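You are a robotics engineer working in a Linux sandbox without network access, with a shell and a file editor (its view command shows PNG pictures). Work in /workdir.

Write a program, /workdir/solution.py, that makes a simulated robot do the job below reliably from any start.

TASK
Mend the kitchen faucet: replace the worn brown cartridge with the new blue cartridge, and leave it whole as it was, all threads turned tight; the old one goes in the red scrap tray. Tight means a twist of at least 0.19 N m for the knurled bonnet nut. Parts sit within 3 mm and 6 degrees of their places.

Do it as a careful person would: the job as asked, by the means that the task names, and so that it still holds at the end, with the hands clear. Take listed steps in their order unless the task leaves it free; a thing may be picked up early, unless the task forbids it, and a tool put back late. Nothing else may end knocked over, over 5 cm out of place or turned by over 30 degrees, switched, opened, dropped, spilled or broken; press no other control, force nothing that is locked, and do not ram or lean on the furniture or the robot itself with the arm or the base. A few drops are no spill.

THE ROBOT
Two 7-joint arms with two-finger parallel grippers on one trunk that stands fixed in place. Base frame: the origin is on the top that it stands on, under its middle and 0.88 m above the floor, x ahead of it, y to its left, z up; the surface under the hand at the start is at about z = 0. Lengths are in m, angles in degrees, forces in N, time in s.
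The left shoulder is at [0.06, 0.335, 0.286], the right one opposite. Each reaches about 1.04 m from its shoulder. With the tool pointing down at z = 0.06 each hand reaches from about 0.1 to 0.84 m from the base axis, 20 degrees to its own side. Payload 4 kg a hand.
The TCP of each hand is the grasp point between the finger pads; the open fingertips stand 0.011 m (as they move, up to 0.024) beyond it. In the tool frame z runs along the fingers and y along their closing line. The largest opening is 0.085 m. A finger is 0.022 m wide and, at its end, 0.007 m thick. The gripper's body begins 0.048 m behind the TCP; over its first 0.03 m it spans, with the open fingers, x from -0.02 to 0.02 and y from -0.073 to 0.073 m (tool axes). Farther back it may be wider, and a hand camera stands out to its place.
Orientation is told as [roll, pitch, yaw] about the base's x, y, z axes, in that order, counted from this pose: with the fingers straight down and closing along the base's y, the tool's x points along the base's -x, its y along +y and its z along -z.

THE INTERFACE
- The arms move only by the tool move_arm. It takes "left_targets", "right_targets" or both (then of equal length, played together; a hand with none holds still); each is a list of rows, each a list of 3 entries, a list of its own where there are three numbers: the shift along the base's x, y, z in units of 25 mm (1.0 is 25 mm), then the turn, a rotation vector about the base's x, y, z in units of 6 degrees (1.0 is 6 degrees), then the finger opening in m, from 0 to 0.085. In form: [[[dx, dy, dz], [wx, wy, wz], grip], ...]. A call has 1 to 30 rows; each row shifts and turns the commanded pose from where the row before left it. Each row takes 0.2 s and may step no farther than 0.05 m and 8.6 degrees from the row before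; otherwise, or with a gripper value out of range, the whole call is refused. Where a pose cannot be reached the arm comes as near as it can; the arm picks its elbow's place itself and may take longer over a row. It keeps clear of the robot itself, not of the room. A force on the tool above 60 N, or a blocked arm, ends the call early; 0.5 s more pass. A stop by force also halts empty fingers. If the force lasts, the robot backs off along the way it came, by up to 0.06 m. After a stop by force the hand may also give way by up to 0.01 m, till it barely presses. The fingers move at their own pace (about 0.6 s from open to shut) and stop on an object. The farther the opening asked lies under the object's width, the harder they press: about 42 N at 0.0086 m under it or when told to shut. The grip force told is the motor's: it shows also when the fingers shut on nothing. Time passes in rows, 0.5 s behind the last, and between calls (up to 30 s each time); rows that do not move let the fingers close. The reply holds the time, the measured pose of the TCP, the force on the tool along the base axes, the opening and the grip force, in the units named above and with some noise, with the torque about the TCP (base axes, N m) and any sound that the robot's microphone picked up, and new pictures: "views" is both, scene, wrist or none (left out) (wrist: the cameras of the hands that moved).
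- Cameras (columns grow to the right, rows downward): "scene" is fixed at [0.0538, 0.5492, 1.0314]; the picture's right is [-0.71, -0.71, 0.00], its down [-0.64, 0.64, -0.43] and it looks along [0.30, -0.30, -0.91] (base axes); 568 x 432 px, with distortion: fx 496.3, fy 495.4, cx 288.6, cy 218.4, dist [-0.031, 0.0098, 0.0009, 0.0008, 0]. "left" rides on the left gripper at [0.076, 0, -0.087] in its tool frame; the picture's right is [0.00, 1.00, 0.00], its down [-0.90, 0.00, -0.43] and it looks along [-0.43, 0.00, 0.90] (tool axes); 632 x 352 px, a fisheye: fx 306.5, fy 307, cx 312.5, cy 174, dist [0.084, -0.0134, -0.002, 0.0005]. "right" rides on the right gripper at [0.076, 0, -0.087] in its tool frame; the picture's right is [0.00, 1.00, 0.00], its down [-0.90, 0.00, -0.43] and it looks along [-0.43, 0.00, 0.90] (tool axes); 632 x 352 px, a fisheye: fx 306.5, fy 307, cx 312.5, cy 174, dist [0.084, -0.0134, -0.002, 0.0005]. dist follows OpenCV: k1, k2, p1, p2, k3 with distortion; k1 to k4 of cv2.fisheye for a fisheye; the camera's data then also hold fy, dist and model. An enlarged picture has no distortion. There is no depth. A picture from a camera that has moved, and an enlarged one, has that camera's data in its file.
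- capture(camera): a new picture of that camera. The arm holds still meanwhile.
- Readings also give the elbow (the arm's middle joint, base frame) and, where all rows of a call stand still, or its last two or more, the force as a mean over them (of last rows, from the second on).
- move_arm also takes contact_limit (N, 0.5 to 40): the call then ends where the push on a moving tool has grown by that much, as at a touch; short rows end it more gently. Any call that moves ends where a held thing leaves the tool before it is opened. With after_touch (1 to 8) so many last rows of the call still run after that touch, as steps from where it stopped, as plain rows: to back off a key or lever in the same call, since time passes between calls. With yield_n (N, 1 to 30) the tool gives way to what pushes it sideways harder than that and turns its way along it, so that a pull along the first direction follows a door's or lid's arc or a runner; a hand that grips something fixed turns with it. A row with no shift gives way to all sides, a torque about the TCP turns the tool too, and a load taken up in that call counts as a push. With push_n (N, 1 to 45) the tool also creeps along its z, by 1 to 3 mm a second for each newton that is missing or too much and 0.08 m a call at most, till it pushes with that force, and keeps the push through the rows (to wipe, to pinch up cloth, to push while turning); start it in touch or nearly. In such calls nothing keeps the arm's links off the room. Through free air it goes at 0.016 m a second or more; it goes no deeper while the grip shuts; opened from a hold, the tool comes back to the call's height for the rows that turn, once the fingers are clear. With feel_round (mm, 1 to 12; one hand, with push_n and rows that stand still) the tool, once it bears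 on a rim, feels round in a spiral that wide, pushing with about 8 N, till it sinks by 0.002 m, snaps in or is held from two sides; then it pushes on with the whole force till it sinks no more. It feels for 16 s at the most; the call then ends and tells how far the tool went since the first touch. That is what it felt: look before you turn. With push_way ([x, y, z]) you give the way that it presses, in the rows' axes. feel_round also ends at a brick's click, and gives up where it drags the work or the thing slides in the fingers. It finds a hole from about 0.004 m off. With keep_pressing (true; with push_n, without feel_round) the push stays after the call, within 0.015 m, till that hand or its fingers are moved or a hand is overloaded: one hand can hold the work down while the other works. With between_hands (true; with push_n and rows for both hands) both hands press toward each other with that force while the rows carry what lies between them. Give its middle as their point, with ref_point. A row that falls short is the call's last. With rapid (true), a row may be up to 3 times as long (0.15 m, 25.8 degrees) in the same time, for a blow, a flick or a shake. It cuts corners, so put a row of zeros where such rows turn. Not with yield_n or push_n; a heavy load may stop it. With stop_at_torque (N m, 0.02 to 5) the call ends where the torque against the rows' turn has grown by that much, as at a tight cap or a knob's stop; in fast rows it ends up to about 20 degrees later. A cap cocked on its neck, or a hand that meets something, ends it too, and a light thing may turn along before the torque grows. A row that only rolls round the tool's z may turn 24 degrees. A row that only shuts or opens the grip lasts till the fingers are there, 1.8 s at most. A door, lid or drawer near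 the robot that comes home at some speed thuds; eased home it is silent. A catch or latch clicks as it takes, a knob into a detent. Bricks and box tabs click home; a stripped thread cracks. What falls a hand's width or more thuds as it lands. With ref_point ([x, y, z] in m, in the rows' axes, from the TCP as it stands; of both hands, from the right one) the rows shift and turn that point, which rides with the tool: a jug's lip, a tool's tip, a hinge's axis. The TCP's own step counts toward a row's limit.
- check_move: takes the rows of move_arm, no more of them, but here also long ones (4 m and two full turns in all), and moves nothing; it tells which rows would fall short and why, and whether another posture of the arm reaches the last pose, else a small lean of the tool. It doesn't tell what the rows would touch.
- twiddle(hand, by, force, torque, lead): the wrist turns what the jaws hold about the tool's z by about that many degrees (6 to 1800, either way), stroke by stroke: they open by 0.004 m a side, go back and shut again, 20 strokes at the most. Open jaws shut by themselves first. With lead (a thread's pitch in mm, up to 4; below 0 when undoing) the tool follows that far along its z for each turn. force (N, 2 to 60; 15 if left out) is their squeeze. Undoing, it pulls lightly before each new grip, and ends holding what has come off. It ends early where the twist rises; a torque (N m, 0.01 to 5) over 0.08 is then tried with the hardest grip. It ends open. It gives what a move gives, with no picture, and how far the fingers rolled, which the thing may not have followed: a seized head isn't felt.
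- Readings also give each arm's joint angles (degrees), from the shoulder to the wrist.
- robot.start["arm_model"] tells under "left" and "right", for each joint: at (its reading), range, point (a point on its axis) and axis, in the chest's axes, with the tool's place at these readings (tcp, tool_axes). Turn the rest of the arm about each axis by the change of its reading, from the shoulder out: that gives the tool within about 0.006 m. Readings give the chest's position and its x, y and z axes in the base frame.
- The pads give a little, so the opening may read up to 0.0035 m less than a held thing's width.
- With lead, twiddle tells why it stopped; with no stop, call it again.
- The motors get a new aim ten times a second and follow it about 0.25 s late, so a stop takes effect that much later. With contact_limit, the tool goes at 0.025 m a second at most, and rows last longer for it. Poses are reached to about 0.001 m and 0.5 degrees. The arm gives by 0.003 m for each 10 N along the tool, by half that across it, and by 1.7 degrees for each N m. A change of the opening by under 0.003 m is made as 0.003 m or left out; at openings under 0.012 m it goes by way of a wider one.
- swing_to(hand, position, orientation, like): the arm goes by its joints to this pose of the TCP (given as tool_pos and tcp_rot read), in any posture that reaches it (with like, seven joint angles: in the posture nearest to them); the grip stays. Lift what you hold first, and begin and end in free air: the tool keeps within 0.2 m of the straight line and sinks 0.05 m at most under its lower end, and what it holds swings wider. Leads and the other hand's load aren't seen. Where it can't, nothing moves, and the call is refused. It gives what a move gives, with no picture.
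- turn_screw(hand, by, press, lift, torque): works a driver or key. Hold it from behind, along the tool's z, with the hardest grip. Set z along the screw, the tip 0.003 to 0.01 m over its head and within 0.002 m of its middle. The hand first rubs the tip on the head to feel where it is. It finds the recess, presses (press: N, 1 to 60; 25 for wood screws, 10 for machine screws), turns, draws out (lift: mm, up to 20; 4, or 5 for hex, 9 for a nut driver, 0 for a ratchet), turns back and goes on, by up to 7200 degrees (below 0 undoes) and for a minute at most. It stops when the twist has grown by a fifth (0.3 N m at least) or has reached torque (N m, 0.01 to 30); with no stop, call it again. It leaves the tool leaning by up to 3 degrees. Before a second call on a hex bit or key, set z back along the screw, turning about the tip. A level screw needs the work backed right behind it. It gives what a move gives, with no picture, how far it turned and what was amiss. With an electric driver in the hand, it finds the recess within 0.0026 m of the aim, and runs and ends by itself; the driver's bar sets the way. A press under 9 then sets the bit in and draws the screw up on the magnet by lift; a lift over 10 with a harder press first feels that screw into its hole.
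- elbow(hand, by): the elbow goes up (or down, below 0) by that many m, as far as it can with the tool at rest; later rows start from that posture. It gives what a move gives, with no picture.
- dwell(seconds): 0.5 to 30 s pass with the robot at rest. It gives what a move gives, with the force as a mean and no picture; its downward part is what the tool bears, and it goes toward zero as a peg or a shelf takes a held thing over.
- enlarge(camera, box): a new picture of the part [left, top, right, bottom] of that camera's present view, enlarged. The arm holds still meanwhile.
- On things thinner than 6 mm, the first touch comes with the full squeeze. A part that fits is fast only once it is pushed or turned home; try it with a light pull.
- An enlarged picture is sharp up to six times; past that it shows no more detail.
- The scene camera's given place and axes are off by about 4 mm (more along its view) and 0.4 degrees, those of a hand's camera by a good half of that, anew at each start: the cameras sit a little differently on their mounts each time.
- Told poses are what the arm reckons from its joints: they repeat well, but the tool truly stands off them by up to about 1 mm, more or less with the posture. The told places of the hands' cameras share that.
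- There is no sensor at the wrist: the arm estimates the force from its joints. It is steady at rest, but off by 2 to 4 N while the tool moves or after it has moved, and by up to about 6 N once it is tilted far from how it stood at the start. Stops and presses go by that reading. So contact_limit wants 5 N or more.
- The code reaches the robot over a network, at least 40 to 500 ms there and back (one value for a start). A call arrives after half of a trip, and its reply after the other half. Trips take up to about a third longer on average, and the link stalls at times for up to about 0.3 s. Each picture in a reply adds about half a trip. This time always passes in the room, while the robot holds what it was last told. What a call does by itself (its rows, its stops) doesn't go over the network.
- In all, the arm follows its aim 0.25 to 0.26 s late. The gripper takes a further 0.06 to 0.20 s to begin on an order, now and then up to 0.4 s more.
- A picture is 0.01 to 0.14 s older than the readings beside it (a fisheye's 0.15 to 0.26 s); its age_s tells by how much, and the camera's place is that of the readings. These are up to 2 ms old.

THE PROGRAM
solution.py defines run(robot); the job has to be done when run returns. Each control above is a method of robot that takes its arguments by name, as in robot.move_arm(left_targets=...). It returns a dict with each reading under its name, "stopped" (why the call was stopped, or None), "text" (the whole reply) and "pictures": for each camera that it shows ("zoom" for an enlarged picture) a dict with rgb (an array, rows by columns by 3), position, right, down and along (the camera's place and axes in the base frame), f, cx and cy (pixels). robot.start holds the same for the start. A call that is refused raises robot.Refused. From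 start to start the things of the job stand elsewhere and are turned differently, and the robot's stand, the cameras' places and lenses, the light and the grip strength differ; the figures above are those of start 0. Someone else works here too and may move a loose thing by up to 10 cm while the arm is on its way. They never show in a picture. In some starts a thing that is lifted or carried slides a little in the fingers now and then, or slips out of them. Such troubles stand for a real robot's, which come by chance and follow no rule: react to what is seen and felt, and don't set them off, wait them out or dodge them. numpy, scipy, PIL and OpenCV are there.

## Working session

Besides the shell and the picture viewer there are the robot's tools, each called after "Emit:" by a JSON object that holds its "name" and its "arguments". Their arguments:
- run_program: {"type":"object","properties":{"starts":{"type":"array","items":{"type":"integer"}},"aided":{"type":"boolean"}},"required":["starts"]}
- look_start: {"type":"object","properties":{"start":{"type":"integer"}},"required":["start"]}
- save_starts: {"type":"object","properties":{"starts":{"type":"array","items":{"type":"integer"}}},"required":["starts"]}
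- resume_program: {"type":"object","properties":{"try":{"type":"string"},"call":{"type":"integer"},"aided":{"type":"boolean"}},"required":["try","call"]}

Start 0 reads:
clock: 0.0
left_tool_pos: [0.3797, 0.4989, 0.4114]
left_tcp_rot: [0.0, 0.0, 0.0]
left_contact_force: [0.0, -0.2, 0.2]
left_moment: [0.03, 0.02, 0.01]
left_width: 0.0852
left_grip_force: 0.2
left_joint angles: [-4.1, 6.3, 27.9, 81.2, -3.0, 93.2, -148.2]
left_elbow: [0.1088, 0.3399, 0.7041]
right_tool_pos: [0.3758, 0.01, 0.3872]
right_tcp_rot: [0.1, 0.0, 0.0]
right_contact_force: [-0.2, -0.1, 0.1]
right_moment: [0.02, -0.02, 0.01]
right_width: 0.0852
right_grip_force: 0.0
right_joint angles: [46.7, 20.9, -0.4, 65.9, 0.0, 93.2, 133.0]
right_elbow: [0.1672, -0.2251, 0.6791]
chest position: [0.0001, 0.0001, 0.2858]
chest axes: [[1.0, -0.0003, 0.0], [0.0003, 1.0, 0.0], [0.0, 0.0, 1.0]]
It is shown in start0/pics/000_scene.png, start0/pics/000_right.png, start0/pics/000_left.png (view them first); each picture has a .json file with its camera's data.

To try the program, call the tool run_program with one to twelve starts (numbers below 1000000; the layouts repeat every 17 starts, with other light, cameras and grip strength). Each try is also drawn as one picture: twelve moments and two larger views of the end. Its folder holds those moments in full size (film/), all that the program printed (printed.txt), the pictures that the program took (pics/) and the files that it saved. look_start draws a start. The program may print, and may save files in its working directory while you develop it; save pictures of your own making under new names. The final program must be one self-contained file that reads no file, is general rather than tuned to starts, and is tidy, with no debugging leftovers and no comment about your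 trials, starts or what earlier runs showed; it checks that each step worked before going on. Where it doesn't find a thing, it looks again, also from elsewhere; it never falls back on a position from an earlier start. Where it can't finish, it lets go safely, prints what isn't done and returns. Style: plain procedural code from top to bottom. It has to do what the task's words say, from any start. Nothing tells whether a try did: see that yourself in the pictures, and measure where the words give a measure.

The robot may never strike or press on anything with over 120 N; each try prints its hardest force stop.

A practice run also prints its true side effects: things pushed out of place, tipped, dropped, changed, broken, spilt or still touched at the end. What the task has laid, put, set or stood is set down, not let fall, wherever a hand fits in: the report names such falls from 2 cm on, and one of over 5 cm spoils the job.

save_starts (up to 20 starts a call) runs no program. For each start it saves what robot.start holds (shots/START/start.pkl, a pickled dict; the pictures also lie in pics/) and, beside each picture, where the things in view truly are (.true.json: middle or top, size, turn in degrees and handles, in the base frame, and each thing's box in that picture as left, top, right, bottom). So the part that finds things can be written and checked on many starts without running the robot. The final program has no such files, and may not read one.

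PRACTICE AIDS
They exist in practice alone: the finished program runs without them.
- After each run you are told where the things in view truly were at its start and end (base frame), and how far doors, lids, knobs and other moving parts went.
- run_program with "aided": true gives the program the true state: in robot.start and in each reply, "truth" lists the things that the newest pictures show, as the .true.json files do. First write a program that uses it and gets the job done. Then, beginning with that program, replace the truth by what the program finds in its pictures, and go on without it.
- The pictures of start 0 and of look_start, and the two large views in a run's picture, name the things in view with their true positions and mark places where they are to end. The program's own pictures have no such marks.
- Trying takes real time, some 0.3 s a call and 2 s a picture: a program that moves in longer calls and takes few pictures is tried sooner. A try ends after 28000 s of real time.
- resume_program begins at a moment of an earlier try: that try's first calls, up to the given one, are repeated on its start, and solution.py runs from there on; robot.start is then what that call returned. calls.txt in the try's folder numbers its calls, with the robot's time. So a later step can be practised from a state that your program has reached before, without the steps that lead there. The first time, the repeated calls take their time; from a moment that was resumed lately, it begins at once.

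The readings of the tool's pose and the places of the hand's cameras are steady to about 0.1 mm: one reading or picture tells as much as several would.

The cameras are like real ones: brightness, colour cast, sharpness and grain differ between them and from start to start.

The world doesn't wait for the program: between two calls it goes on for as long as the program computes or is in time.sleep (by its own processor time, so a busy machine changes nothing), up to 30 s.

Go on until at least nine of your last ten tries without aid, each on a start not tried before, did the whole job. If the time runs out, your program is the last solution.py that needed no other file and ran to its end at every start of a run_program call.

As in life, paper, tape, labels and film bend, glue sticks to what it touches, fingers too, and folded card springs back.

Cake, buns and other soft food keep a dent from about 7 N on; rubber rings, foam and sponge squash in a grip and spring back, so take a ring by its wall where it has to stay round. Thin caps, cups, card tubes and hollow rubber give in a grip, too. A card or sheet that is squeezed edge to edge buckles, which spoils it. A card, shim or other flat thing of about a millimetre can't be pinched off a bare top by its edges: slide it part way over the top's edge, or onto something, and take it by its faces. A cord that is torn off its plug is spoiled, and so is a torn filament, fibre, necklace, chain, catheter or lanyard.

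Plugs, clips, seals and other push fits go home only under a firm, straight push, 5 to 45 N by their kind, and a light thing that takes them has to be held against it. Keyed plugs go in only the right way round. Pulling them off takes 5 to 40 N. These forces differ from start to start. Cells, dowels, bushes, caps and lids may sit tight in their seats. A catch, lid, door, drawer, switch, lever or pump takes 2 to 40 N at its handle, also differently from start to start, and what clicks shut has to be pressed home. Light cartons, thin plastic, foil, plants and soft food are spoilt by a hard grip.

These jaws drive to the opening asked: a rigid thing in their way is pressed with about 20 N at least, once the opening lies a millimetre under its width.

```bash
cd /workdir; ls -laR . | head -50; cat start0/pics/*.json; nproc; free -g; python3 -c "import cv2, scipy, numpy; print(cv2.__version__, scipy.__version__, numpy.__version__)"; pip list 2>/dev/null
```

```text
.:
total 16
drwxr-xr-x  4 agent agent 4096 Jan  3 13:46 .
drwxr-xr-x 22 root  root  4096 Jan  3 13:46 ..
drwxr-xr-x  2 agent agent 4096 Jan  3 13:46 pics
drwxr-xr-x  3 agent agent 4096 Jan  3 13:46 start0

./pics:
total 8
drwxr-xr-x 2 agent agent 4096 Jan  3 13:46 .
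drwxr-xr-x 4 agent agent 4096 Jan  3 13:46 ..

./start0:
total 12
drwxr-xr-x 3 agent agent 4096 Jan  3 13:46 .
drwxr-xr-x 4 agent agent 4096 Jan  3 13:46 ..
drwxr-xr-x 2 agent agent 4096 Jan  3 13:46 pics

./start0/pics:
total 1056
drwxr-xr-x 2 agent agent   4096 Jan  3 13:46 .
drwxr-xr-x 3 agent agent   4096 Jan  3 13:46 ..
-rw-r--r-- 1 agent agent    269 Jan  1  1970 000_left.json
-rw-r--r-- 1 agent agent 341146 Jan  1  1970 000_left.png
-rw-r--r-- 1 agent agent    268 Jan  1  1970 000_right.json
-rw-r--r-- 1 agent agent 318302 Jan  1  1970 000_right.png
-rw-r--r-- 1 agent agent    275 Jan  1  1970 000_scene.json
-rw-r--r-- 1 agent agent 393556 Jan  1  1970 000_scene.png
{"position": [0.3028, 0.4986, 0.4977], "right": [0.0011, 1.0, 0.0004], "down": [0.902, -0.0012, 0.4318], "along": [0.4318, -0.0002, -0.902], "f": 306.5, "cx": 312.5, "cy": 174.0, "fy": 307.0, "dist": [0.084, -0.0134, -0.002, 0.0005], "model": "fisheye", "age_s": 0.192}{"position": [0.3003, 0.0094, 0.4756], "right": [0.0003, 1.0, 0.0022], "down": [0.9024, -0.0012, 0.431], "along": [0.431, 0.0018, -0.9024], "f": 306.5, "cx": 312.5, "cy": 174.0, "fy": 307.0, "dist": [0.084, -0.0134, -0.002, 0.0005], "model": "fisheye", "age_s": 0.184}{"position": [0.0538, 0.5492, 1.0314], "right": [-0.7055, -0.7087, 0.0], "down": [-0.6413, 0.6385, -0.4255], "along": [0.3016, -0.3002, -0.905], "f": 496.3, "cx": 288.6, "cy": 218.4, "fy": 495.4, "dist": [-0.031, 0.0098, 0.0009, 0.0008, 0], "model": "radial", "age_s": 0.038}2
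               total        used        free      shared  buff/cache   available
Mem:               3           0           3           0           0           3
Swap:              0           0           0
4.12.0 1.16.1 2.3.5
```

View /workdir/start0/pics/000_scene.png

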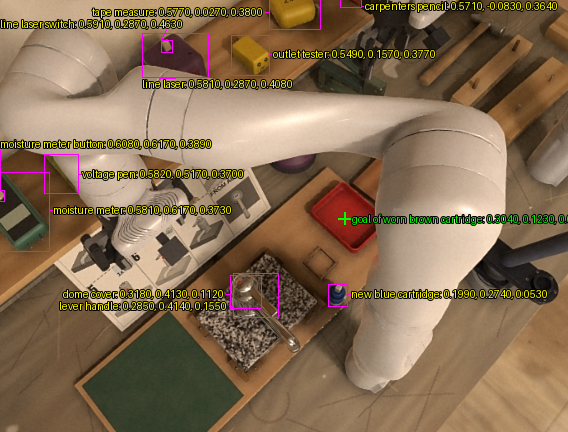

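View /workdir/start0/pics/000_right.png

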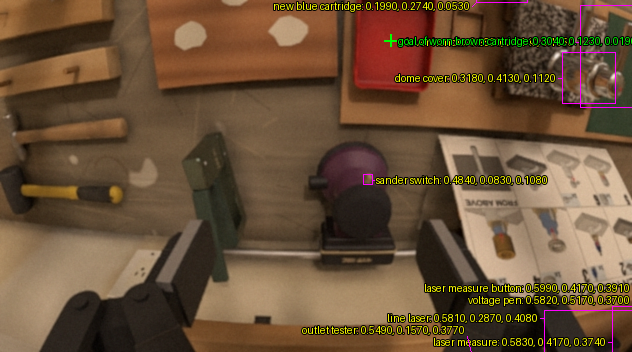

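View /workdir/start0/pics/000_left.png

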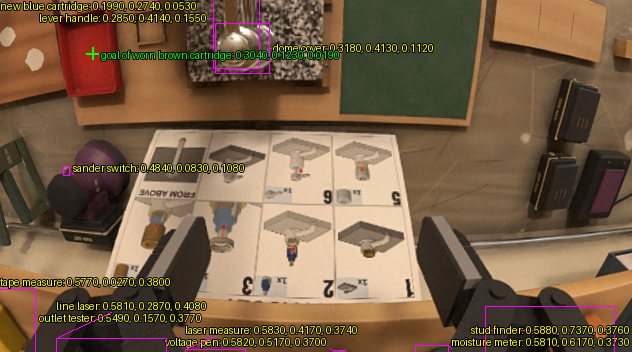

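Emit:
{"name": "save_starts", "arguments": {"starts": [0,1,2,3,4,5,6,7,8,9,10,11,12,13,14,15,16]}}

```text
shots/0: start.pkl, pics/000_scene.true.json, pics/000_right.true.json, pics/000_left.true.json
shots/1: start.pkl, pics/000_scene.true.json, pics/000_right.true.json, pics/000_left.true.json
shots/2: start.pkl, pics/000_scene.true.json, pics/000_right.true.json, pics/000_left.true.json
shots/3: start.pkl, pics/000_scene.true.json, pics/000_right.true.json, pics/000_left.true.json
shots/4: start.pkl, pics/000_scene.true.json, pics/000_right.true.json, pics/000_left.true.json
shots/5: start.pkl, pics/000_scene.true.json, pics/000_right.true.json, pics/000_left.true.json
shots/6: start.pkl, pics/000_scene.true.json, pics/000_right.true.json, pics/000_left.true.json
shots/7: start.pkl, pics/000_scene.true.json, pics/000_right.true.json, pics/000_left.true.json
shots/8: start.pkl, pics/000_scene.true.json, pics/000_right.true.json, pics/000_left.true.json
shots/9: start.pkl, pics/000_scene.true.json, pics/000_right.true.json, pics/000_left.true.json
shots/10: start.pkl, pics/000_scene.true.json, pics/000_right.true.json, pics/000_left.true.json
shots/11: start.pkl, pics/000_scene.true.json, pics/000_right.true.json, pics/000_left.true.json
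shots/12: start.pkl, pics/000_scene.true.json, pics/000_right.true.json, pics/000_left.true.json
shots/13: start.pkl, pics/000_scene.true.json, pics/000_right.true.json, pics/000_left.true.json
shots/14: start.pkl, pics/000_scene.true.json, pics/000_right.true.json, pics/000_left.true.json
shots/15: start.pkl, pics/000_scene.true.json, pics/000_right.true.json, pics/000_left.true.json
shots/16: start.pkl, pics/000_scene.true.json, pics/000_right.true.json, pics/000_left.true.json
```

Emit:
{"name": "look_start", "arguments": {"start": 1}}

```text
clock: 0.0
left_tool_pos: [0.3816, 0.4485, 0.3494]
left_tcp_rot: [0.0, 0.0, -0.1]
left_contact_force: [-0.3, 0.0, 0.0]
left_moment: [0.02, -0.04, 0.01]
left_width: 0.0851
left_grip_force: 0.0
left_joint angles: [2.0, 4.0, 24.5, 94.8, -1.7, 81.5, -157.3]
left_elbow: [0.092, 0.3351, 0.705]
right_tool_pos: [0.3704, 0.0662, 0.2963]
right_tcp_rot: [0.0, 0.0, 0.0]
right_contact_force: [0.0, 0.0, 0.0]
right_moment: [0.0, 0.0, 0.0]
right_width: 0.0851
right_grip_force: 0.1
right_joint angles: [52.1, 27.4, 0.6, 72.5, -0.3, 80.1, 128.5]
right_elbow: [0.1831, -0.181, 0.6591]
chest position: [0.0001, -0.0001, 0.2857]
chest axes: [[1.0, 0.0, 0.0], [0.0, 1.0, 0.0], [0.0, 0.0, 1.0]]
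pictures: runs/002_start1/pics/000_scene.png, runs/002_start1/pics/000_right.png, runs/002_start1/pics/000_left.png
```

```bash
cd /workdir; ls shots/0 shots/0/pics; cat shots/0/pics/000_scene.true.json; echo; python3 -c "
import pickle
s=pickle.load(open('shots/0/start.pkl','rb'))
for k,v in s.items():
    if k=='pictures':
        for c,p in v.items(): print(c,{a:(b.shape if hasattr(b,'shape') and a=='rgb' else b) for a,b in p.items()})
    else: print(k,repr(v))
"
```

```text
shots/0:
pics
start.pkl

shots/0/pics:
000_left.json
000_left.png
000_left.true.json
000_right.json
000_right.png
000_right.true.json
000_scene.json
000_scene.png
000_scene.true.json
{"time_s": 0.0, "things": [{"name": "new blue cartridge", "centre": [0.199, 0.274, 0.053], "size": [0.035, 0.038, 0.076], "yaw": -76.0, "tilt": 0, "foot_top_z": [0.015, 0.091], "box": [328, 284, 347, 306]}, {"name": "dome cover", "centre": [0.318, 0.413, 0.112], "size": [0.056, 0.056, 0.049], "yaw": -91.0, "tilt": 0, "foot_top_z": [0.087, 0.136], "box": [230, 275, 261, 308]}, {"name": "lever handle", "centre": [0.285, 0.414, 0.155], "size": [0.038, 0.105, 0.035], "yaw": -91.0, "tilt": 0, "foot_top_z": [0.138, 0.173], "box": [233, 273, 278, 317]}, {"name": "red scrap tray", "top": [0.304, 0.123, 0.019], "size": [0.096, 0.126], "yaw": -91.0}, {"name": "tape measure", "centre": [0.577, 0.027, 0.38], "size": [0.072, 0.068, 0.04], "yaw": -111.0, "tilt": 0, "foot_top_z": [0.36, 0.4], "box": [269, -6, 320, 29]}, {"name": "carpenters pencil", "centre": [0.571, -0.083, 0.364], "size": [0.17, 0.014, 0.007], "yaw": -178.0, "tilt": 0, "foot_top_z": [0.36, 0.367], "box": [340, -6, 361, 7]}, {"name": "voltage pen", "centre": [0.582, 0.517, 0.37], "size": [0.145, 0.022, 0.02], "yaw": 179.0, "tilt": 0, "foot_top_z": [0.36, 0.38],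 "box": [44, 154, 78, 193]}, {"name": "laser measure", "centre": [0.583, 0.417, 0.374], "size": [0.115, 0.05, 0.028], "yaw": 179.0, "tilt": 0, "foot_top_z": [0.36, 0.388]}, {"name": "outlet tester", "centre": [0.549, 0.157, 0.377], "size": [0.036, 0.034, 0.06], "yaw": -91.0, "tilt": 90, "foot_top_z": [0.36, 0.394], "box": [231, 35, 269, 75]}, {"name": "laser measure button", "centre": [0.599, 0.417, 0.391], "handles": [[0.599, 0.417, 0.393]], "moves": "slides", "axis": [0.0, 0.0, -1.0], "now": -0.0, "shut_open": [0.0, 0.003]}, {"name": "moisture meter", "centre": [0.581, 0.617, 0.373], "size": [0.141, 0.055, 0.026], "yaw": 179.0, "tilt": 0, "foot_top_z": [0.36, 0.386], "box": [-4, 172, 49, 251]}, {"name": "moisture meter button", "centre": [0.608, 0.617, 0.389], "handles": [[0.608, 0.617, 0.391]], "moves": "slides", "axis": [0.0, 0.0, -1.0], "now": -0.0, "shut_open": [0.0, 0.003], "box": [-4, 190, 4, 201]}, {"name": "line laser", "centre": [0.581, 0.287, 0.408], "size": [0.084, 0.074, 0.095], "yaw": 179.0, "tilt": 0, "foot_top_z": [0.36, 0.455], "box": [142, 33, 208, 77]}, {"name": "line laser switch", "centre": [0.591, 0.287, 0.463], "handles": [[0.593, 0.287, 0.467]], "moves": "turns", "axis": [-0.02, -1.0, 0.0], "pivot": [0.586, 0.287, 0.452], "now": -25.0, "shut_open": [-25.0, 25.0], "box": [161, 40, 172, 52]}, {"name": "sander switch", "centre": [0.484, 0.083, 0.108], "handles": [[0.481, 0.085, 0.108]], "moves": "turns", "axis": [0.0, 0.0, 1.0], "pivot": [0.494, 0.078, 0.108], "now": -25.0, "shut_open": [-25.0, 25.0]}, {"name": "stud finder", "centre": [0.588, 0.737, 0.376], "size": [0.15, 0.066, 0.032], "yaw": 179.0, "tilt": 0, "foot_top_z": [0.36, 0.392]}]}
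stopped None
text 'clock: 0.0\nleft_tool_pos: [0.3797, 0.4989, 0.4114]\nleft_tcp_rot: [0.0, 0.0, 0.0]\nleft_contact_force: [0.0, -0.2, 0.2]\nleft_moment: [0.03, 0.02, 0.01]\nleft_width: 0.0852\nleft_grip_force: 0.2\nleft_joint angles: [-4.1, 6.3, 27.9, 81.2, -3.0, 93.2, -148.2]\nleft_elbow: [0.1088, 0.3399, 0.7041]\nright_tool_pos: [0.3758, 0.01, 0.3872]\nright_tcp_rot: [0.1, 0.0, 0.0]\nright_contact_force: [-0.2, -0.1, 0.1]\nright_moment: [0.02, -0.02, 0.01]\nright_width: 0.0852\nright_grip_force: 0.0\nright_joint angles: [46.7, 20.9, -0.4, 65.9, 0.0, 93.2, 133.0]\nright_elbow: [0.1672, -0.2251, 0.6791]\nchest position: [0.0001, 0.0001, 0.2858]\nchest axes: [[1.0, -0.0003, 0.0], [0.0003, 1.0, 0.0], [0.0, 0.0, 1.0]]'
clock 0.0
left_tool_pos [0.3797, 0.4989, 0.4114]
left_tcp_rot [0.0, 0.0, 0.0]
left_contact_force [0.0, -0.2, 0.2]
left_moment [0.03, 0.02, 0.01]
left_width 0.0852
left_grip_force 0.2
left_joint angles [-4.1, 6.3, 27.9, 81.2, -3.0, 93.2, -148.2]
left_elbow [0.1088, 0.3399, 0.7041]
right_tool_pos [0.3758, 0.01, 0.3872]
right_tcp_rot [0.1, 0.0, 0.0]
right_contact_force [-0.2, -0.1, 0.1]
right_moment [0.02, -0.02, 0.01]
right_width 0.0852
right_grip_force 0.0
right_joint angles [46.7, 20.9, -0.4, 65.9, 0.0, 93.2, 133.0]
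right_elbow [0.1672, -0.2251, 0.6791]
chest position [0.0001, 0.0001, 0.2858]
chest axes [[1.0, -0.0003, 0.0], [0.0003, 1.0, 0.0], [0.0, 0.0, 1.0]]
scene {'position': array([0.0538, 0.5492, 1.0314]), 'right': array([-0.7055, -0.7087,  0.    ]), 'down': array([-0.6413,  0.6385, -0.4255]), 'along': array([ 0.3016, -0.3002, -0.905 ]), 'f': 496.3, 'cx': 288.6, 'cy': 218.4, 'fy': 495.4, 'dist': array([-0.031 ,  0.0098,  0.0009,  0.0008,  0.    ]), 'model': 'radial', 'age_s': 0.038, 'rgb': (432, 568, 3)}
right {'position': array([0.3003, 0.0094, 0.4756]), 'right': array([3.0e-04, 1.0e+00, 2.2e-03]), 'down': array([ 0.9024, -0.0012,  0.431 ]), 'along': array([ 0.431 ,  0.0018, -0.9024]), 'f': 306.5, 'cx': 312.5, 'cy': 174.0, 'fy': 307.0, 'dist': array([ 0.084 , -0.0134, -0.002 ,  0.0005]), 'model': 'fisheye', 'age_s': 0.184, 'rgb': (352, 632, 3)}
left {'position': array([0.3028, 0.4986, 0.4977]), 'right': array([1.1e-03, 1.0e+00, 4.0e-04]), 'down': array([ 0.902 , -0.0012,  0.4318]), 'along': array([ 4.318e-01, -2.000e-04, -9.020e-01]), 'f': 306.5, 'cx': 312.5, 'cy': 174.0, 'fy': 307.0, 'dist': array([ 0.084 , -0.0134, -0.002 ,  0.0005]), 'model': 'fisheye', 'age_s': 0.192, 'rgb': (352, 632, 3)}
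arm_model {'left': {'at': [-4.13, 6.34, 27.94, 81.2, -2.98, 93.17, -148.22], 'range': [[-175.0, 175.0], [-126.0, 126.0], [-175.0, 175.0], [2.0, 145.0], [-175.0, 175.0], [-117.0, 117.0], [-175.0, 175.0]], 'point': [[0.06, 0.33, -0.1283], [0.0596, 0.3354, 0.0], [0.0823, 0.3434, 0.2091], [0.1089, 0.3397, 0.4179], [0.2892, 0.4438, 0.4292], [0.3792, 0.4993, 0.4351], [0.3794, 0.4992, 0.2676]], 'axis': [[0.0, 0.0, -1.0], [-0.0721, 0.9974, 0.0], [0.1101, 0.008, 0.9939], [-0.5282, 0.8476, 0.0517], [0.8489, 0.5256, 0.0557], [-0.5264, 0.8502, -0.0002], [0.0005, 0.0001, -1.0]], 'slides': [False, False, False, False, False, False, False], 'tcp': [0.3794, 0.4992, 0.1256], 'tool_axes': [[-1.0, 0.0002, -0.0005], [0.0002, 1.0, 0.0001], [0.0005, 0.0001, -1.0]]}, 'right': {'at': [46.67, 20.87, -0.36, 65.9, 0.04, 93.16, 133.01], 'range': [[-175.0, 175.0], [-126.0, 126.0], [-175.0, 175.0], [2.0, 145.0], [-175.0, 175.0], [-117.0, 117.0], [-175.0, 175.0]], 'point': [[0.06, -0.33, -0.1283], [0.0639, -0.3337, 0.0], [0.12, -0.2836, 0.1966], [0.1667, -0.2247, 0.3932], [0.304, -0.0682, 0.405], [0.376, 0.0093, 0.411], [0.3758, 0.0098, 0.2435]], 'axis': [[0.0, 0.0, 1.0], [-0.7274, 0.6862, 0.0], [-0.2444, -0.2591, -0.9344], [-0.7314, 0.6819, 0.0022], [-0.6809, -0.7302, -0.0565], [-0.7314, 0.6819, 0.0016], [0.0003, -0.002, 1.0]], 'slides': [False, False, False, False, False, False, False], 'tcp': [0.3758, 0.0101, 0.1015], 'tool_axes': [[-1.0, -0.0002, 0.0003], [-0.0002, 1.0, 0.002], [-0.0003, 0.002, -1.0]]}}
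```

```bash
cd /workdir; python3 -c "
import cv2, numpy as np
for cam,n in (('scene',3),('left',3),('right',3)):
    ims=[cv2.imread(f'shots/{i}/pics/000_{cam}.png') for i in range(17)]
    print([im.shape for im in ims])
    H=max(i.shape[0] for i in ims);W=max(i.shape[1] for i in ims)
    out=[]
    for k,im in enumerate(ims):
        o=np.zeros((H,W,3),np.uint8);o[:im.shape[0],:im.shape[1]]=im
        cv2.putText(o,str(k),(5,25),0,0.9,(0,255,255),2);out.append(o)
    out.append(np.zeros((H,W,3),np.uint8))
    for j in range(2):
        cv2.imwrite(f'pics/m_{cam}{j}.png',np.vstack([np.hstack(out[j*9+r*3:j*9+r*3+3]) for r in range(3)]))
"
```

```text
[(432, 568, 3), (432, 568, 3), (432, 568, 3), (432, 568, 3), (432, 568, 3), (432, 568, 3), (432, 568, 3), (432, 568, 3), (432, 568, 3), (432, 568, 3), (432, 568, 3), (432, 568, 3), (432, 568, 3), (432, 568, 3), (432, 568, 3), (432, 568, 3), (432, 568, 3)]
[(352, 632, 3), (352, 632, 3), (352, 632, 3), (352, 632, 3), (352, 632, 3), (352, 632, 3), (352, 632, 3), (352, 632, 3), (352, 632, 3), (352, 632, 3), (352, 632, 3), (352, 632, 3), (352, 632, 3), (352, 632, 3), (352, 632, 3), (352, 632, 3), (352, 632, 3)]
[(352, 632, 3), (352, 632, 3), (352, 632, 3), (352, 632, 3), (352, 632, 3), (352, 632, 3), (352, 632, 3), (352, 632, 3), (352, 632, 3), (352, 632, 3), (352, 632, 3), (352, 632, 3), (352, 632, 3), (352, 632, 3), (352, 632, 3), (352, 632, 3), (352, 632, 3)]
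```

View /workdir/pics/m_scene0.png

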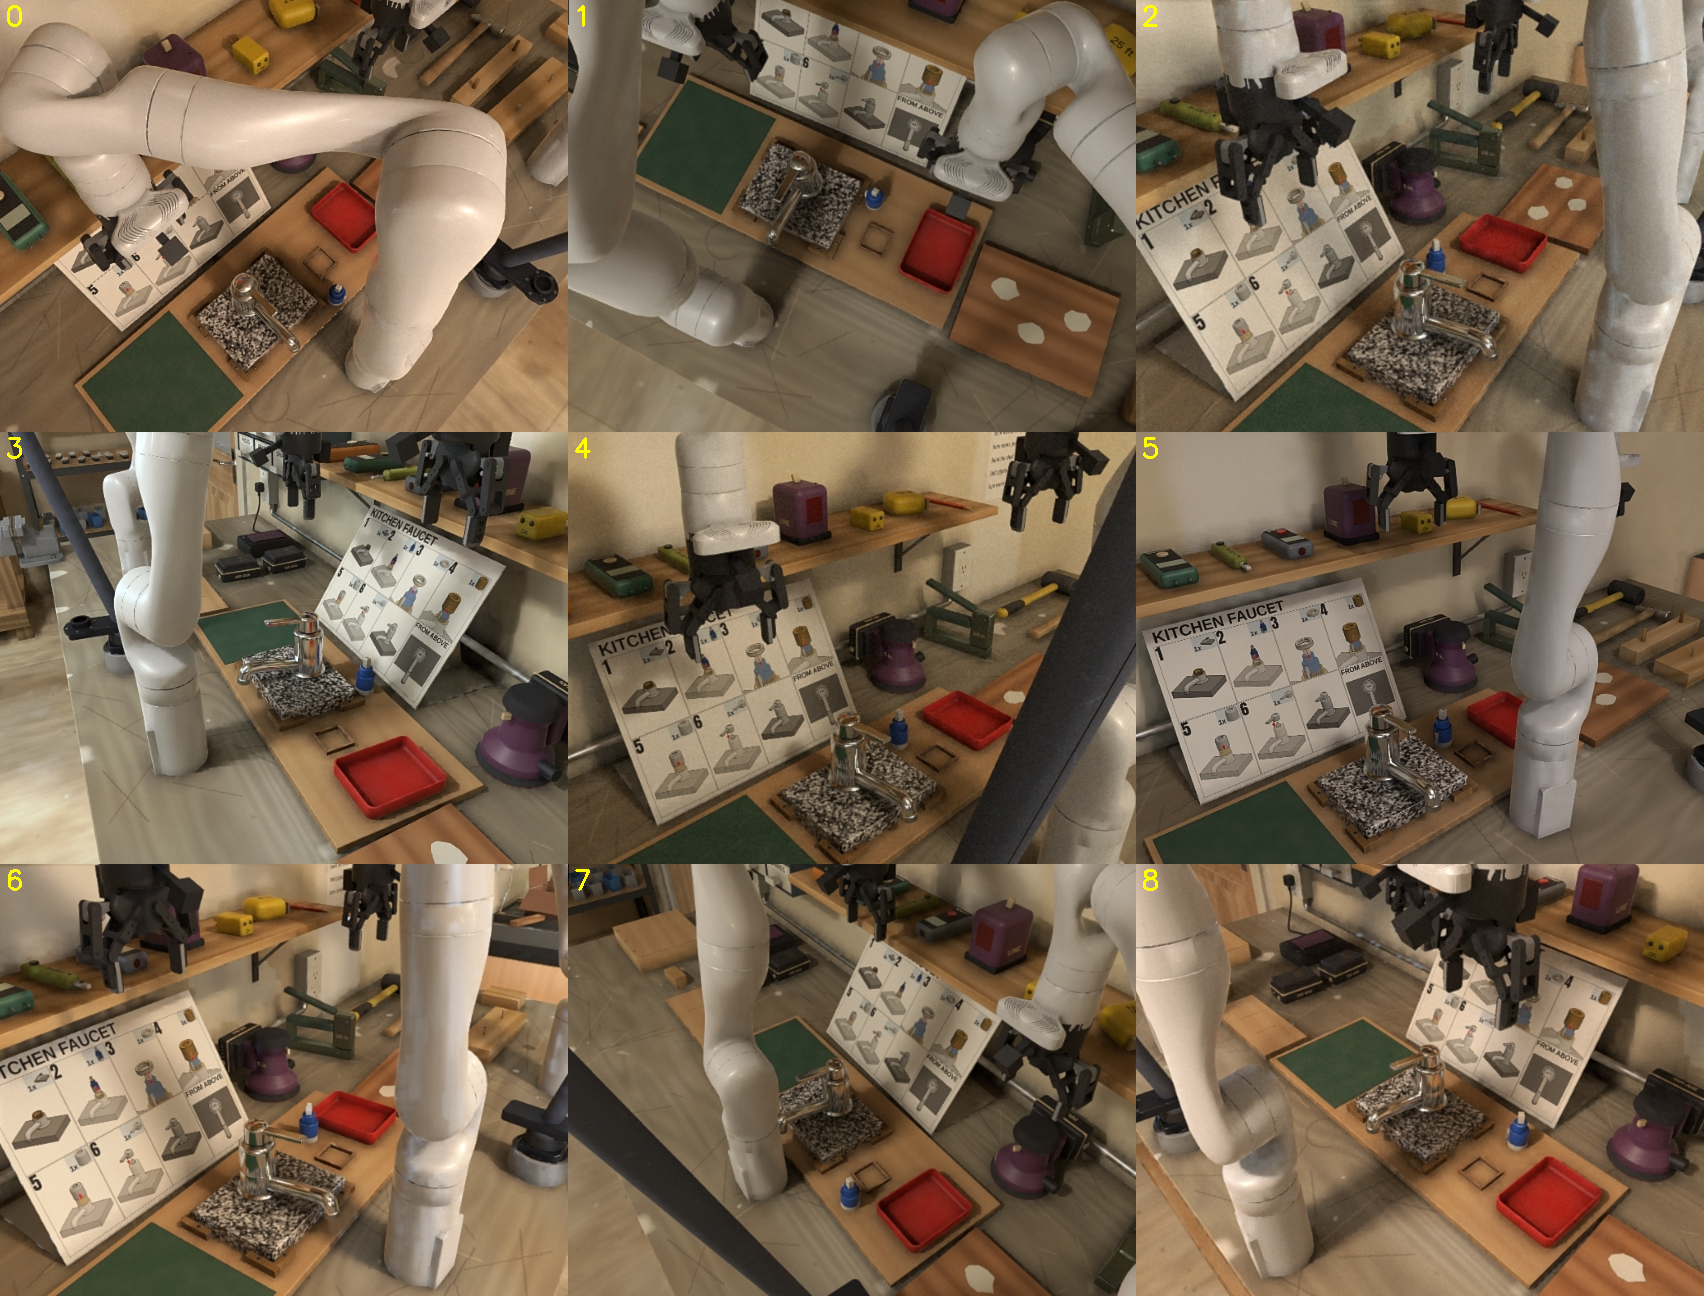

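View /workdir/pics/m_scene1.png

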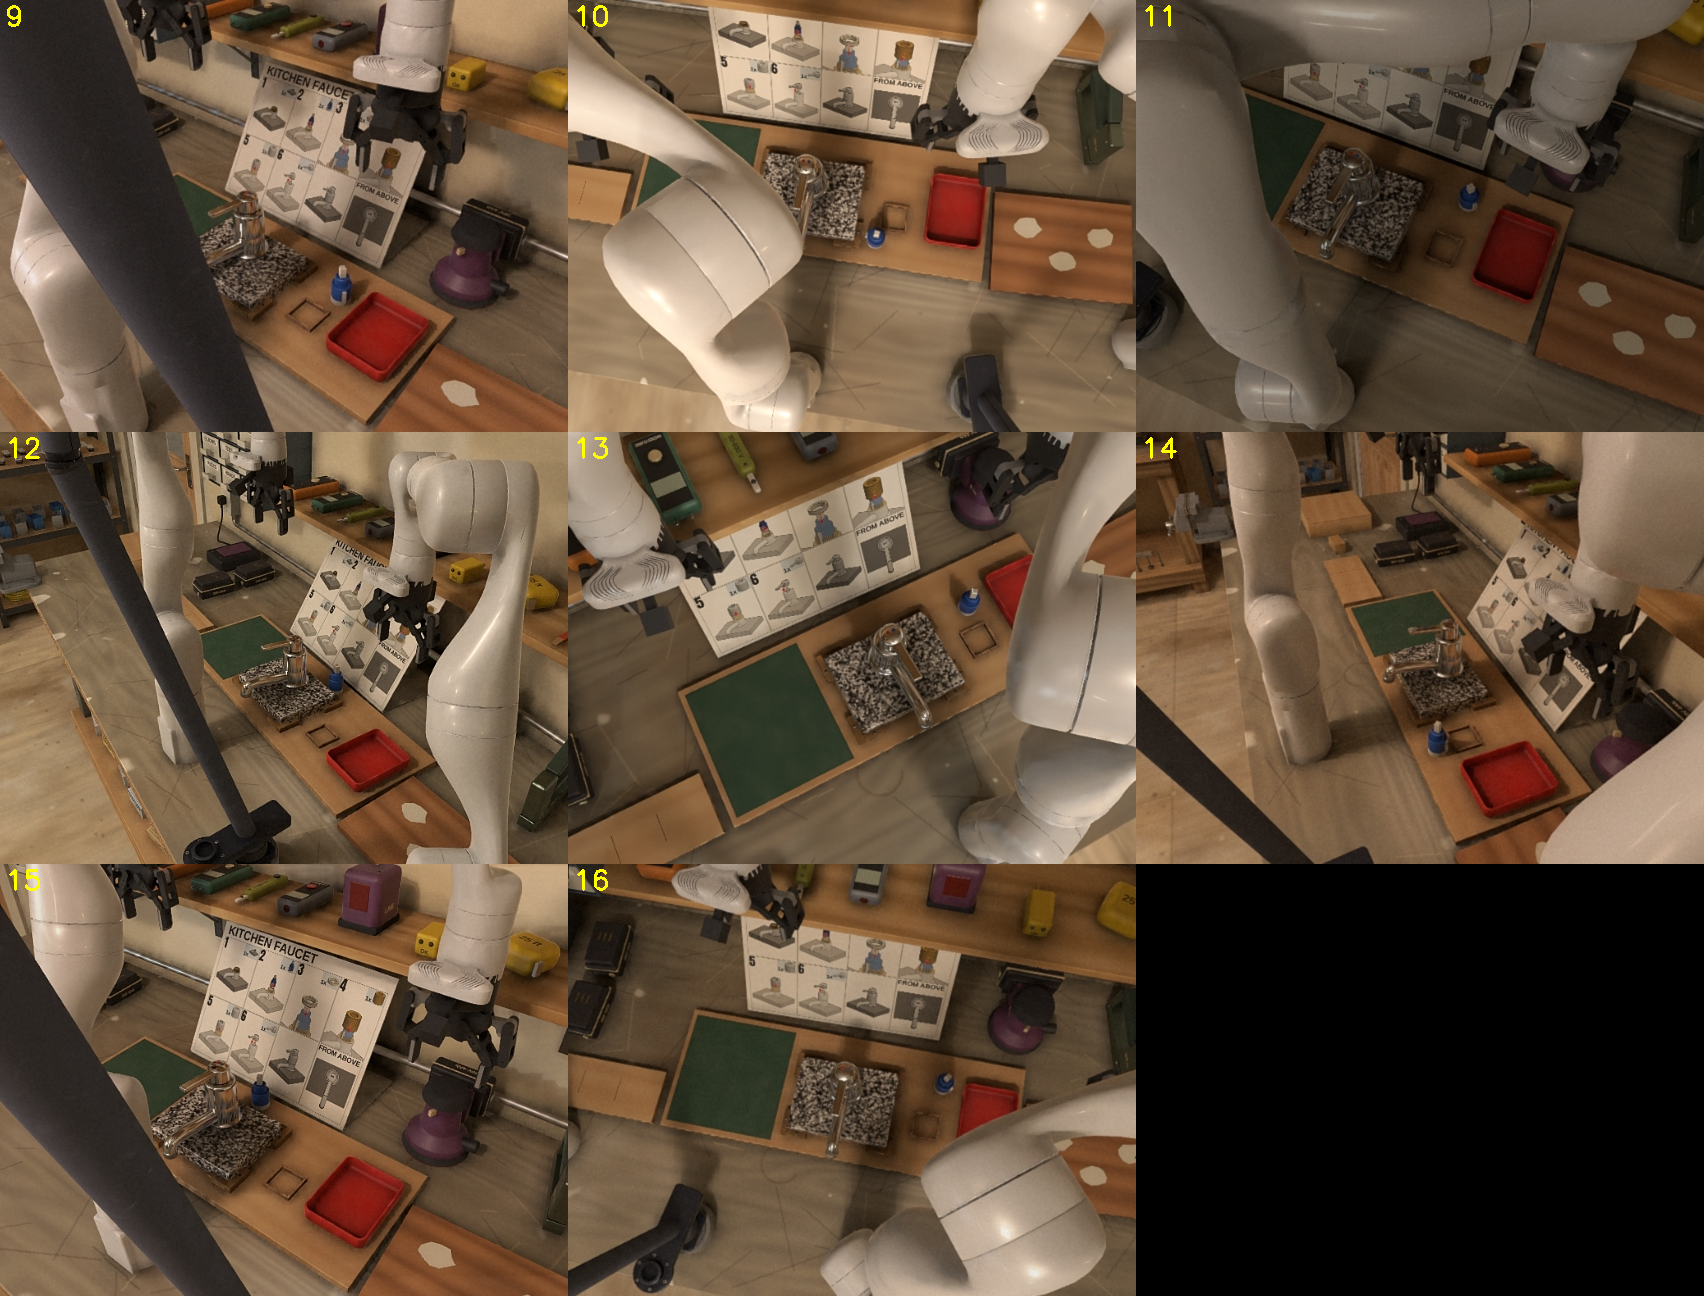

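View /workdir/pics/m_left0.png

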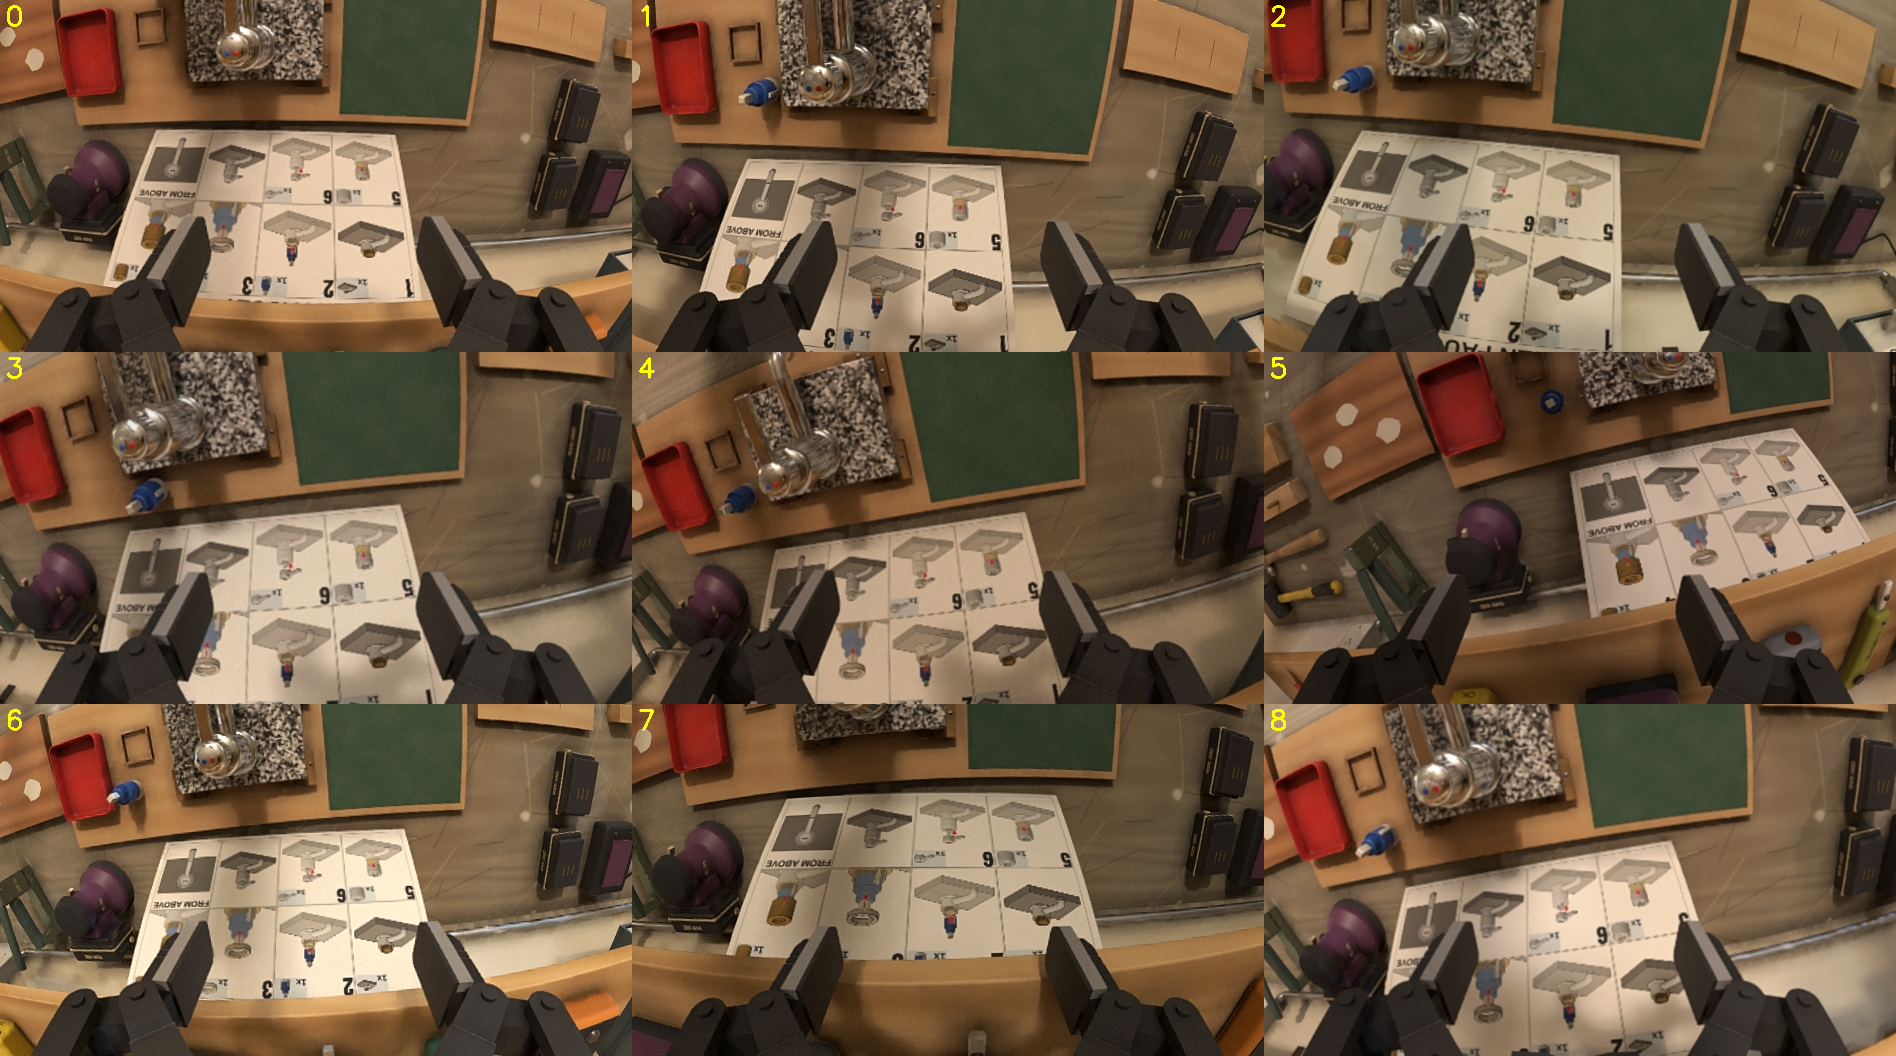

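```bash
cd /workdir; python3 -c "
import json,pickle
for i in range(17):
    T={}
    for c in ('scene','left','right'):
        for t in json.load(open(f'shots/{i}/pics/000_{c}.true.json'))['things']: T[t['name']]=t
    s=pickle.load(open(f'shots/{i}/start.pkl','rb'))
    print(i,'L',s['left_tool_pos'],'R',s['right_tool_pos'],'cam',s['pictures']['scene']['position'])
    for n in ('new blue cartridge','dome cover','lever handle','red scrap tray'):
        t=T.get(n)
        if t: print('    ',n,t.get('centre',t.get('top')),t['size'],t['yaw'],t.get('foot_top_z'))
"
```

```text
0 L [0.3797, 0.4989, 0.4114] R [0.3758, 0.01, 0.3872] cam [0.0538 0.5492 1.0314]
     new blue cartridge [0.199, 0.274, 0.053] [0.035, 0.038, 0.076] -76.0 [0.015, 0.091]
     dome cover [0.318, 0.413, 0.112] [0.056, 0.056, 0.049] -91.0 [0.087, 0.136]
     lever handle [0.285, 0.414, 0.155] [0.038, 0.105, 0.035] -91.0 [0.138, 0.173]
     red scrap tray [0.304, 0.123, 0.019] [0.096, 0.126] -91.0 None
1 L [0.3816, 0.4485, 0.3494] R [0.3704, 0.0662, 0.2963] cam [0.0805 0.1174 0.9894]
     new blue cartridge [0.367, 0.197, 0.053] [0.035, 0.038, 0.076] 170.0 [0.015, 0.091]
     dome cover [0.344, 0.333, 0.112] [0.056, 0.056, 0.049] -93.0 [0.087, 0.136]
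     lever handle [0.31, 0.335, 0.155] [0.038, 0.105, 0.035] -93.0 [0.138, 0.173]
     red scrap tray [0.317, 0.044, 0.029] [0.11, 0.14, 0.028] -93.0 [0.015, 0.043]
2 L [0.4429, 0.4988, 0.3432] R [0.3755, 0.0147, 0.3311] cam [0.0598 0.9085 0.6791]
     new blue cartridge [0.403, 0.186, 0.053] [0.035, 0.038, 0.076] 49.0 [0.015, 0.091]
     dome cover [0.363, 0.348, 0.112] [0.056, 0.056, 0.049] -97.0 [0.087, 0.136]
     lever handle [0.329, 0.352, 0.155] [0.038, 0.105, 0.035] -97.0 [0.138, 0.173]
     red scrap tray [0.319, 0.061, 0.019] [0.096, 0.126] -97.0 None
3 L [0.3713, -0.0597, 0.318] R [0.4268, -0.46, 0.3972] cam [ 0.0336 -0.9883  0.6042]
     new blue cartridge [0.424, -0.281, 0.053] [0.035, 0.038, 0.076] -164.0 [0.015, 0.091]
     dome cover [0.33, -0.219, 0.112] [0.056, 0.056, 0.049] -83.0 [0.087, 0.136]
     lever handle [0.297, -0.223, 0.155] [0.038, 0.105, 0.035] -83.0 [0.138, 0.173]
     red scrap tray [0.353, -0.508, 0.019] [0.096, 0.126] -83.0 None
4 L [0.3756, -0.0078, 0.3376] R [0.3689, -0.5173, 0.4219] cam [-0.2419  0.1821  0.656 ]
     new blue cartridge [0.443, -0.314, 0.053] [0.035, 0.038, 0.076] 94.0 [0.015, 0.091]
     dome cover [0.378, -0.173, 0.112] [0.056, 0.056, 0.049] -79.0 [0.087, 0.136]
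     lever handle [0.345, -0.179, 0.155] [0.038, 0.105, 0.035] -79.0 [0.138, 0.173]
     red scrap tray [0.422, -0.46, 0.019] [0.096, 0.126] -79.0 None
5 L [0.3311, 0.431, 0.4261] R [0.3745, 0.038, 0.3485] cam [-0.495   0.7688  0.6521]
     new blue cartridge [0.278, 0.399, 0.053] [0.035, 0.038, 0.076] -148.0 [0.015, 0.091]
     dome cover [0.216, 0.537, 0.112] [0.056, 0.056, 0.049] -76.0 [0.087, 0.136]
     lever handle [0.184, 0.528, 0.155] [0.038, 0.105, 0.035] -76.0 [0.138, 0.173]
     red scrap tray [0.278, 0.253, 0.019] [0.096, 0.126] -76.0 None
6 L [0.3692, 0.5071, 0.4102] R [0.3761, 0.0064, 0.3498] cam [-0.1804  0.8963  0.6199]
     new blue cartridge [0.359, 0.2, 0.053] [0.035, 0.038, 0.076] 44.0 [0.015, 0.091]
     dome cover [0.308, 0.393, 0.112] [0.056, 0.056, 0.049] -85.0 [0.087, 0.136]
     lever handle [0.275, 0.39, 0.155] [0.038, 0.105, 0.035] -85.0 [0.138, 0.173]
     red scrap tray [0.325, 0.103, 0.029] [0.11, 0.14, 0.028] -85.0 [0.015, 0.043]
7 L [0.4014, 0.4813, 0.3737] R [0.3742, 0.0279, 0.3191] cam [-0.1114 -0.2455  0.8192]
     new blue cartridge [0.166, 0.186, 0.053] [0.035, 0.038, 0.076] 178.0 [0.015, 0.091]
     dome cover [0.263, 0.383, 0.112] [0.056, 0.056, 0.049] -88.0 [0.087, 0.136]
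     lever handle [0.229, 0.382, 0.155] [0.038, 0.105, 0.035] -88.0 [0.138, 0.173]
     red scrap tray [0.263, 0.093, 0.019] [0.096, 0.126] -88.0 None
8 L [0.4526, -0.0828, 0.3203] R [0.307, -0.4481, 0.418] cam [-0.0136 -0.8424  0.7137]
     new blue cartridge [0.493, -0.361, 0.053] [0.035, 0.038, 0.076] -130.0 [0.015, 0.091]
     dome cover [0.406, -0.206, 0.112] [0.056, 0.056, 0.049] -80.0 [0.087, 0.136]
     lever handle [0.373, -0.211, 0.155] [0.038, 0.105, 0.035] -80.0 [0.138, 0.173]
     red scrap tray [0.445, -0.493, 0.029] [0.11, 0.14, 0.028] -80.0 [0.015, 0.043]
9 L [0.4569, 0.471, 0.3807] R [0.3719, 0.0556, 0.3287] cam [-0.2074 -0.0937  0.6855]
     new blue cartridge [0.421, 0.139, 0.053] [0.035, 0.038, 0.076] -53.0 [0.015, 0.091]
     dome cover [0.441, 0.332, 0.112] [0.056, 0.056, 0.049] -103.0 [0.087, 0.136]
     lever handle [0.408, 0.34, 0.155] [0.038, 0.105, 0.035] -103.0 [0.138, 0.173]
     red scrap tray [0.364, 0.052, 0.029] [0.11, 0.14, 0.028] -103.0 [0.015, 0.043]
10 L [0.4501, 0.492, 0.3591] R [0.3735, 0.0431, 0.3738] cam [0.1416 0.2097 1.0037]
     new blue cartridge [0.308, 0.156, 0.053] [0.035, 0.038, 0.076] 160.0 [0.015, 0.091]
     dome cover [0.429, 0.271, 0.112] [0.056, 0.056, 0.049] -104.0 [0.087, 0.136]
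     lever handle [0.397, 0.279, 0.155] [0.038, 0.105, 0.035] -104.0 [0.138, 0.173]
     red scrap tray [0.348, -0.008, 0.029] [0.11, 0.14, 0.028] -104.0 [0.015, 0.043]
11 L [0.3729, -0.0488, 0.3512] R [0.4284, -0.458, 0.3485] cam [ 0.0948 -0.5084  0.965 ]
     new blue cartridge [0.466, -0.36, 0.053] [0.035, 0.038, 0.076] -29.0 [0.015, 0.091]
     dome cover [0.381, -0.189, 0.112] [0.056, 0.056, 0.049] -81.0 [0.087, 0.136]
     lever handle [0.348, -0.195, 0.155] [0.038, 0.105, 0.035] -81.0 [0.138, 0.173]
     red scrap tray [0.417, -0.477, 0.029] [0.11, 0.14, 0.028] -81.0 [0.015, 0.043]
12 L [0.3911, 0.4682, 0.3918] R [0.3739, 0.0394, 0.2957] cam [-0.3046 -0.5167  0.862 ]
     new blue cartridge [0.436, 0.275, 0.053] [0.035, 0.038, 0.076] 170.0 [0.015, 0.091]
     dome cover [0.358, 0.336, 0.112] [0.056, 0.056, 0.049] -95.0 [0.087, 0.136]
     lever handle [0.325, 0.339, 0.155] [0.038, 0.105, 0.035] -95.0 [0.138, 0.173]
     red scrap tray [0.324, 0.048, 0.029] [0.11, 0.14, 0.028] -95.0 [0.015, 0.043]
13 L [0.4601, -0.0008, 0.3733] R [0.4264, -0.4597, 0.391] cam [ 0.1241 -0.1187  0.9914]
     new blue cartridge [0.441, -0.454, 0.053] [0.035, 0.038, 0.076] 62.0 [0.015, 0.091]
     dome cover [0.388, -0.274, 0.112] [0.056, 0.056, 0.049] -82.0 [0.087, 0.136]
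     lever handle [0.355, -0.278, 0.155] [0.038, 0.105, 0.035] -82.0 [0.138, 0.173]
     red scrap tray [0.417, -0.563, 0.029] [0.11, 0.14, 0.028] -82.0 [0.015, 0.043]
14 L [0.3826, 0.4969, 0.4117] R [0.3763, 0.0026, 0.2966] cam [-0.0101 -0.3291  0.7393]
     new blue cartridge [0.275, 0.195, 0.053] [0.035, 0.038, 0.076] 36.0 [0.015, 0.091]
     dome cover [0.386, 0.365, 0.112] [0.056, 0.056, 0.049] -95.0 [0.087, 0.136]
     lever handle [0.352, 0.368, 0.155] [0.038, 0.105, 0.035] -95.0 [0.138, 0.173]
     red scrap tray [0.351, 0.077, 0.029] [0.11, 0.14, 0.028] -95.0 [0.015, 0.043]
15 L [0.3915, 0.5961, 0.3561] R [0.3758, 0.0198, 0.2969] cam [-0.1952 -0.1462  0.7309]
     new blue cartridge [0.412, 0.372, 0.053] [0.035, 0.038, 0.076] 118.0 [0.015, 0.091]
     dome cover [0.32, 0.385, 0.112] [0.056, 0.056, 0.049] -91.0 [0.087, 0.136]
     lever handle [0.286, 0.386, 0.155] [0.038, 0.105, 0.035] -91.0 [0.138, 0.173]
     red scrap tray [0.307, 0.095, 0.029] [0.11, 0.14, 0.028] -91.0 [0.015, 0.043]
16 L [0.4593, -0.0256, 0.3974] R [0.3903, -0.6066, 0.3369] cam [ 0.1126 -0.3067  1.0389]
     new blue cartridge [0.437, -0.377, 0.053] [0.035, 0.038, 0.076] -29.0 [0.015, 0.091]
     dome cover [0.358, -0.193, 0.112] [0.056, 0.056, 0.049] -81.0 [0.087, 0.136]
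     lever handle [0.325, -0.198, 0.155] [0.038, 0.105, 0.035] -81.0 [0.138, 0.173]
     red scrap tray [0.393, -0.481, 0.029] [0.11, 0.14, 0.028] -81.0 [0.015, 0.043]
```

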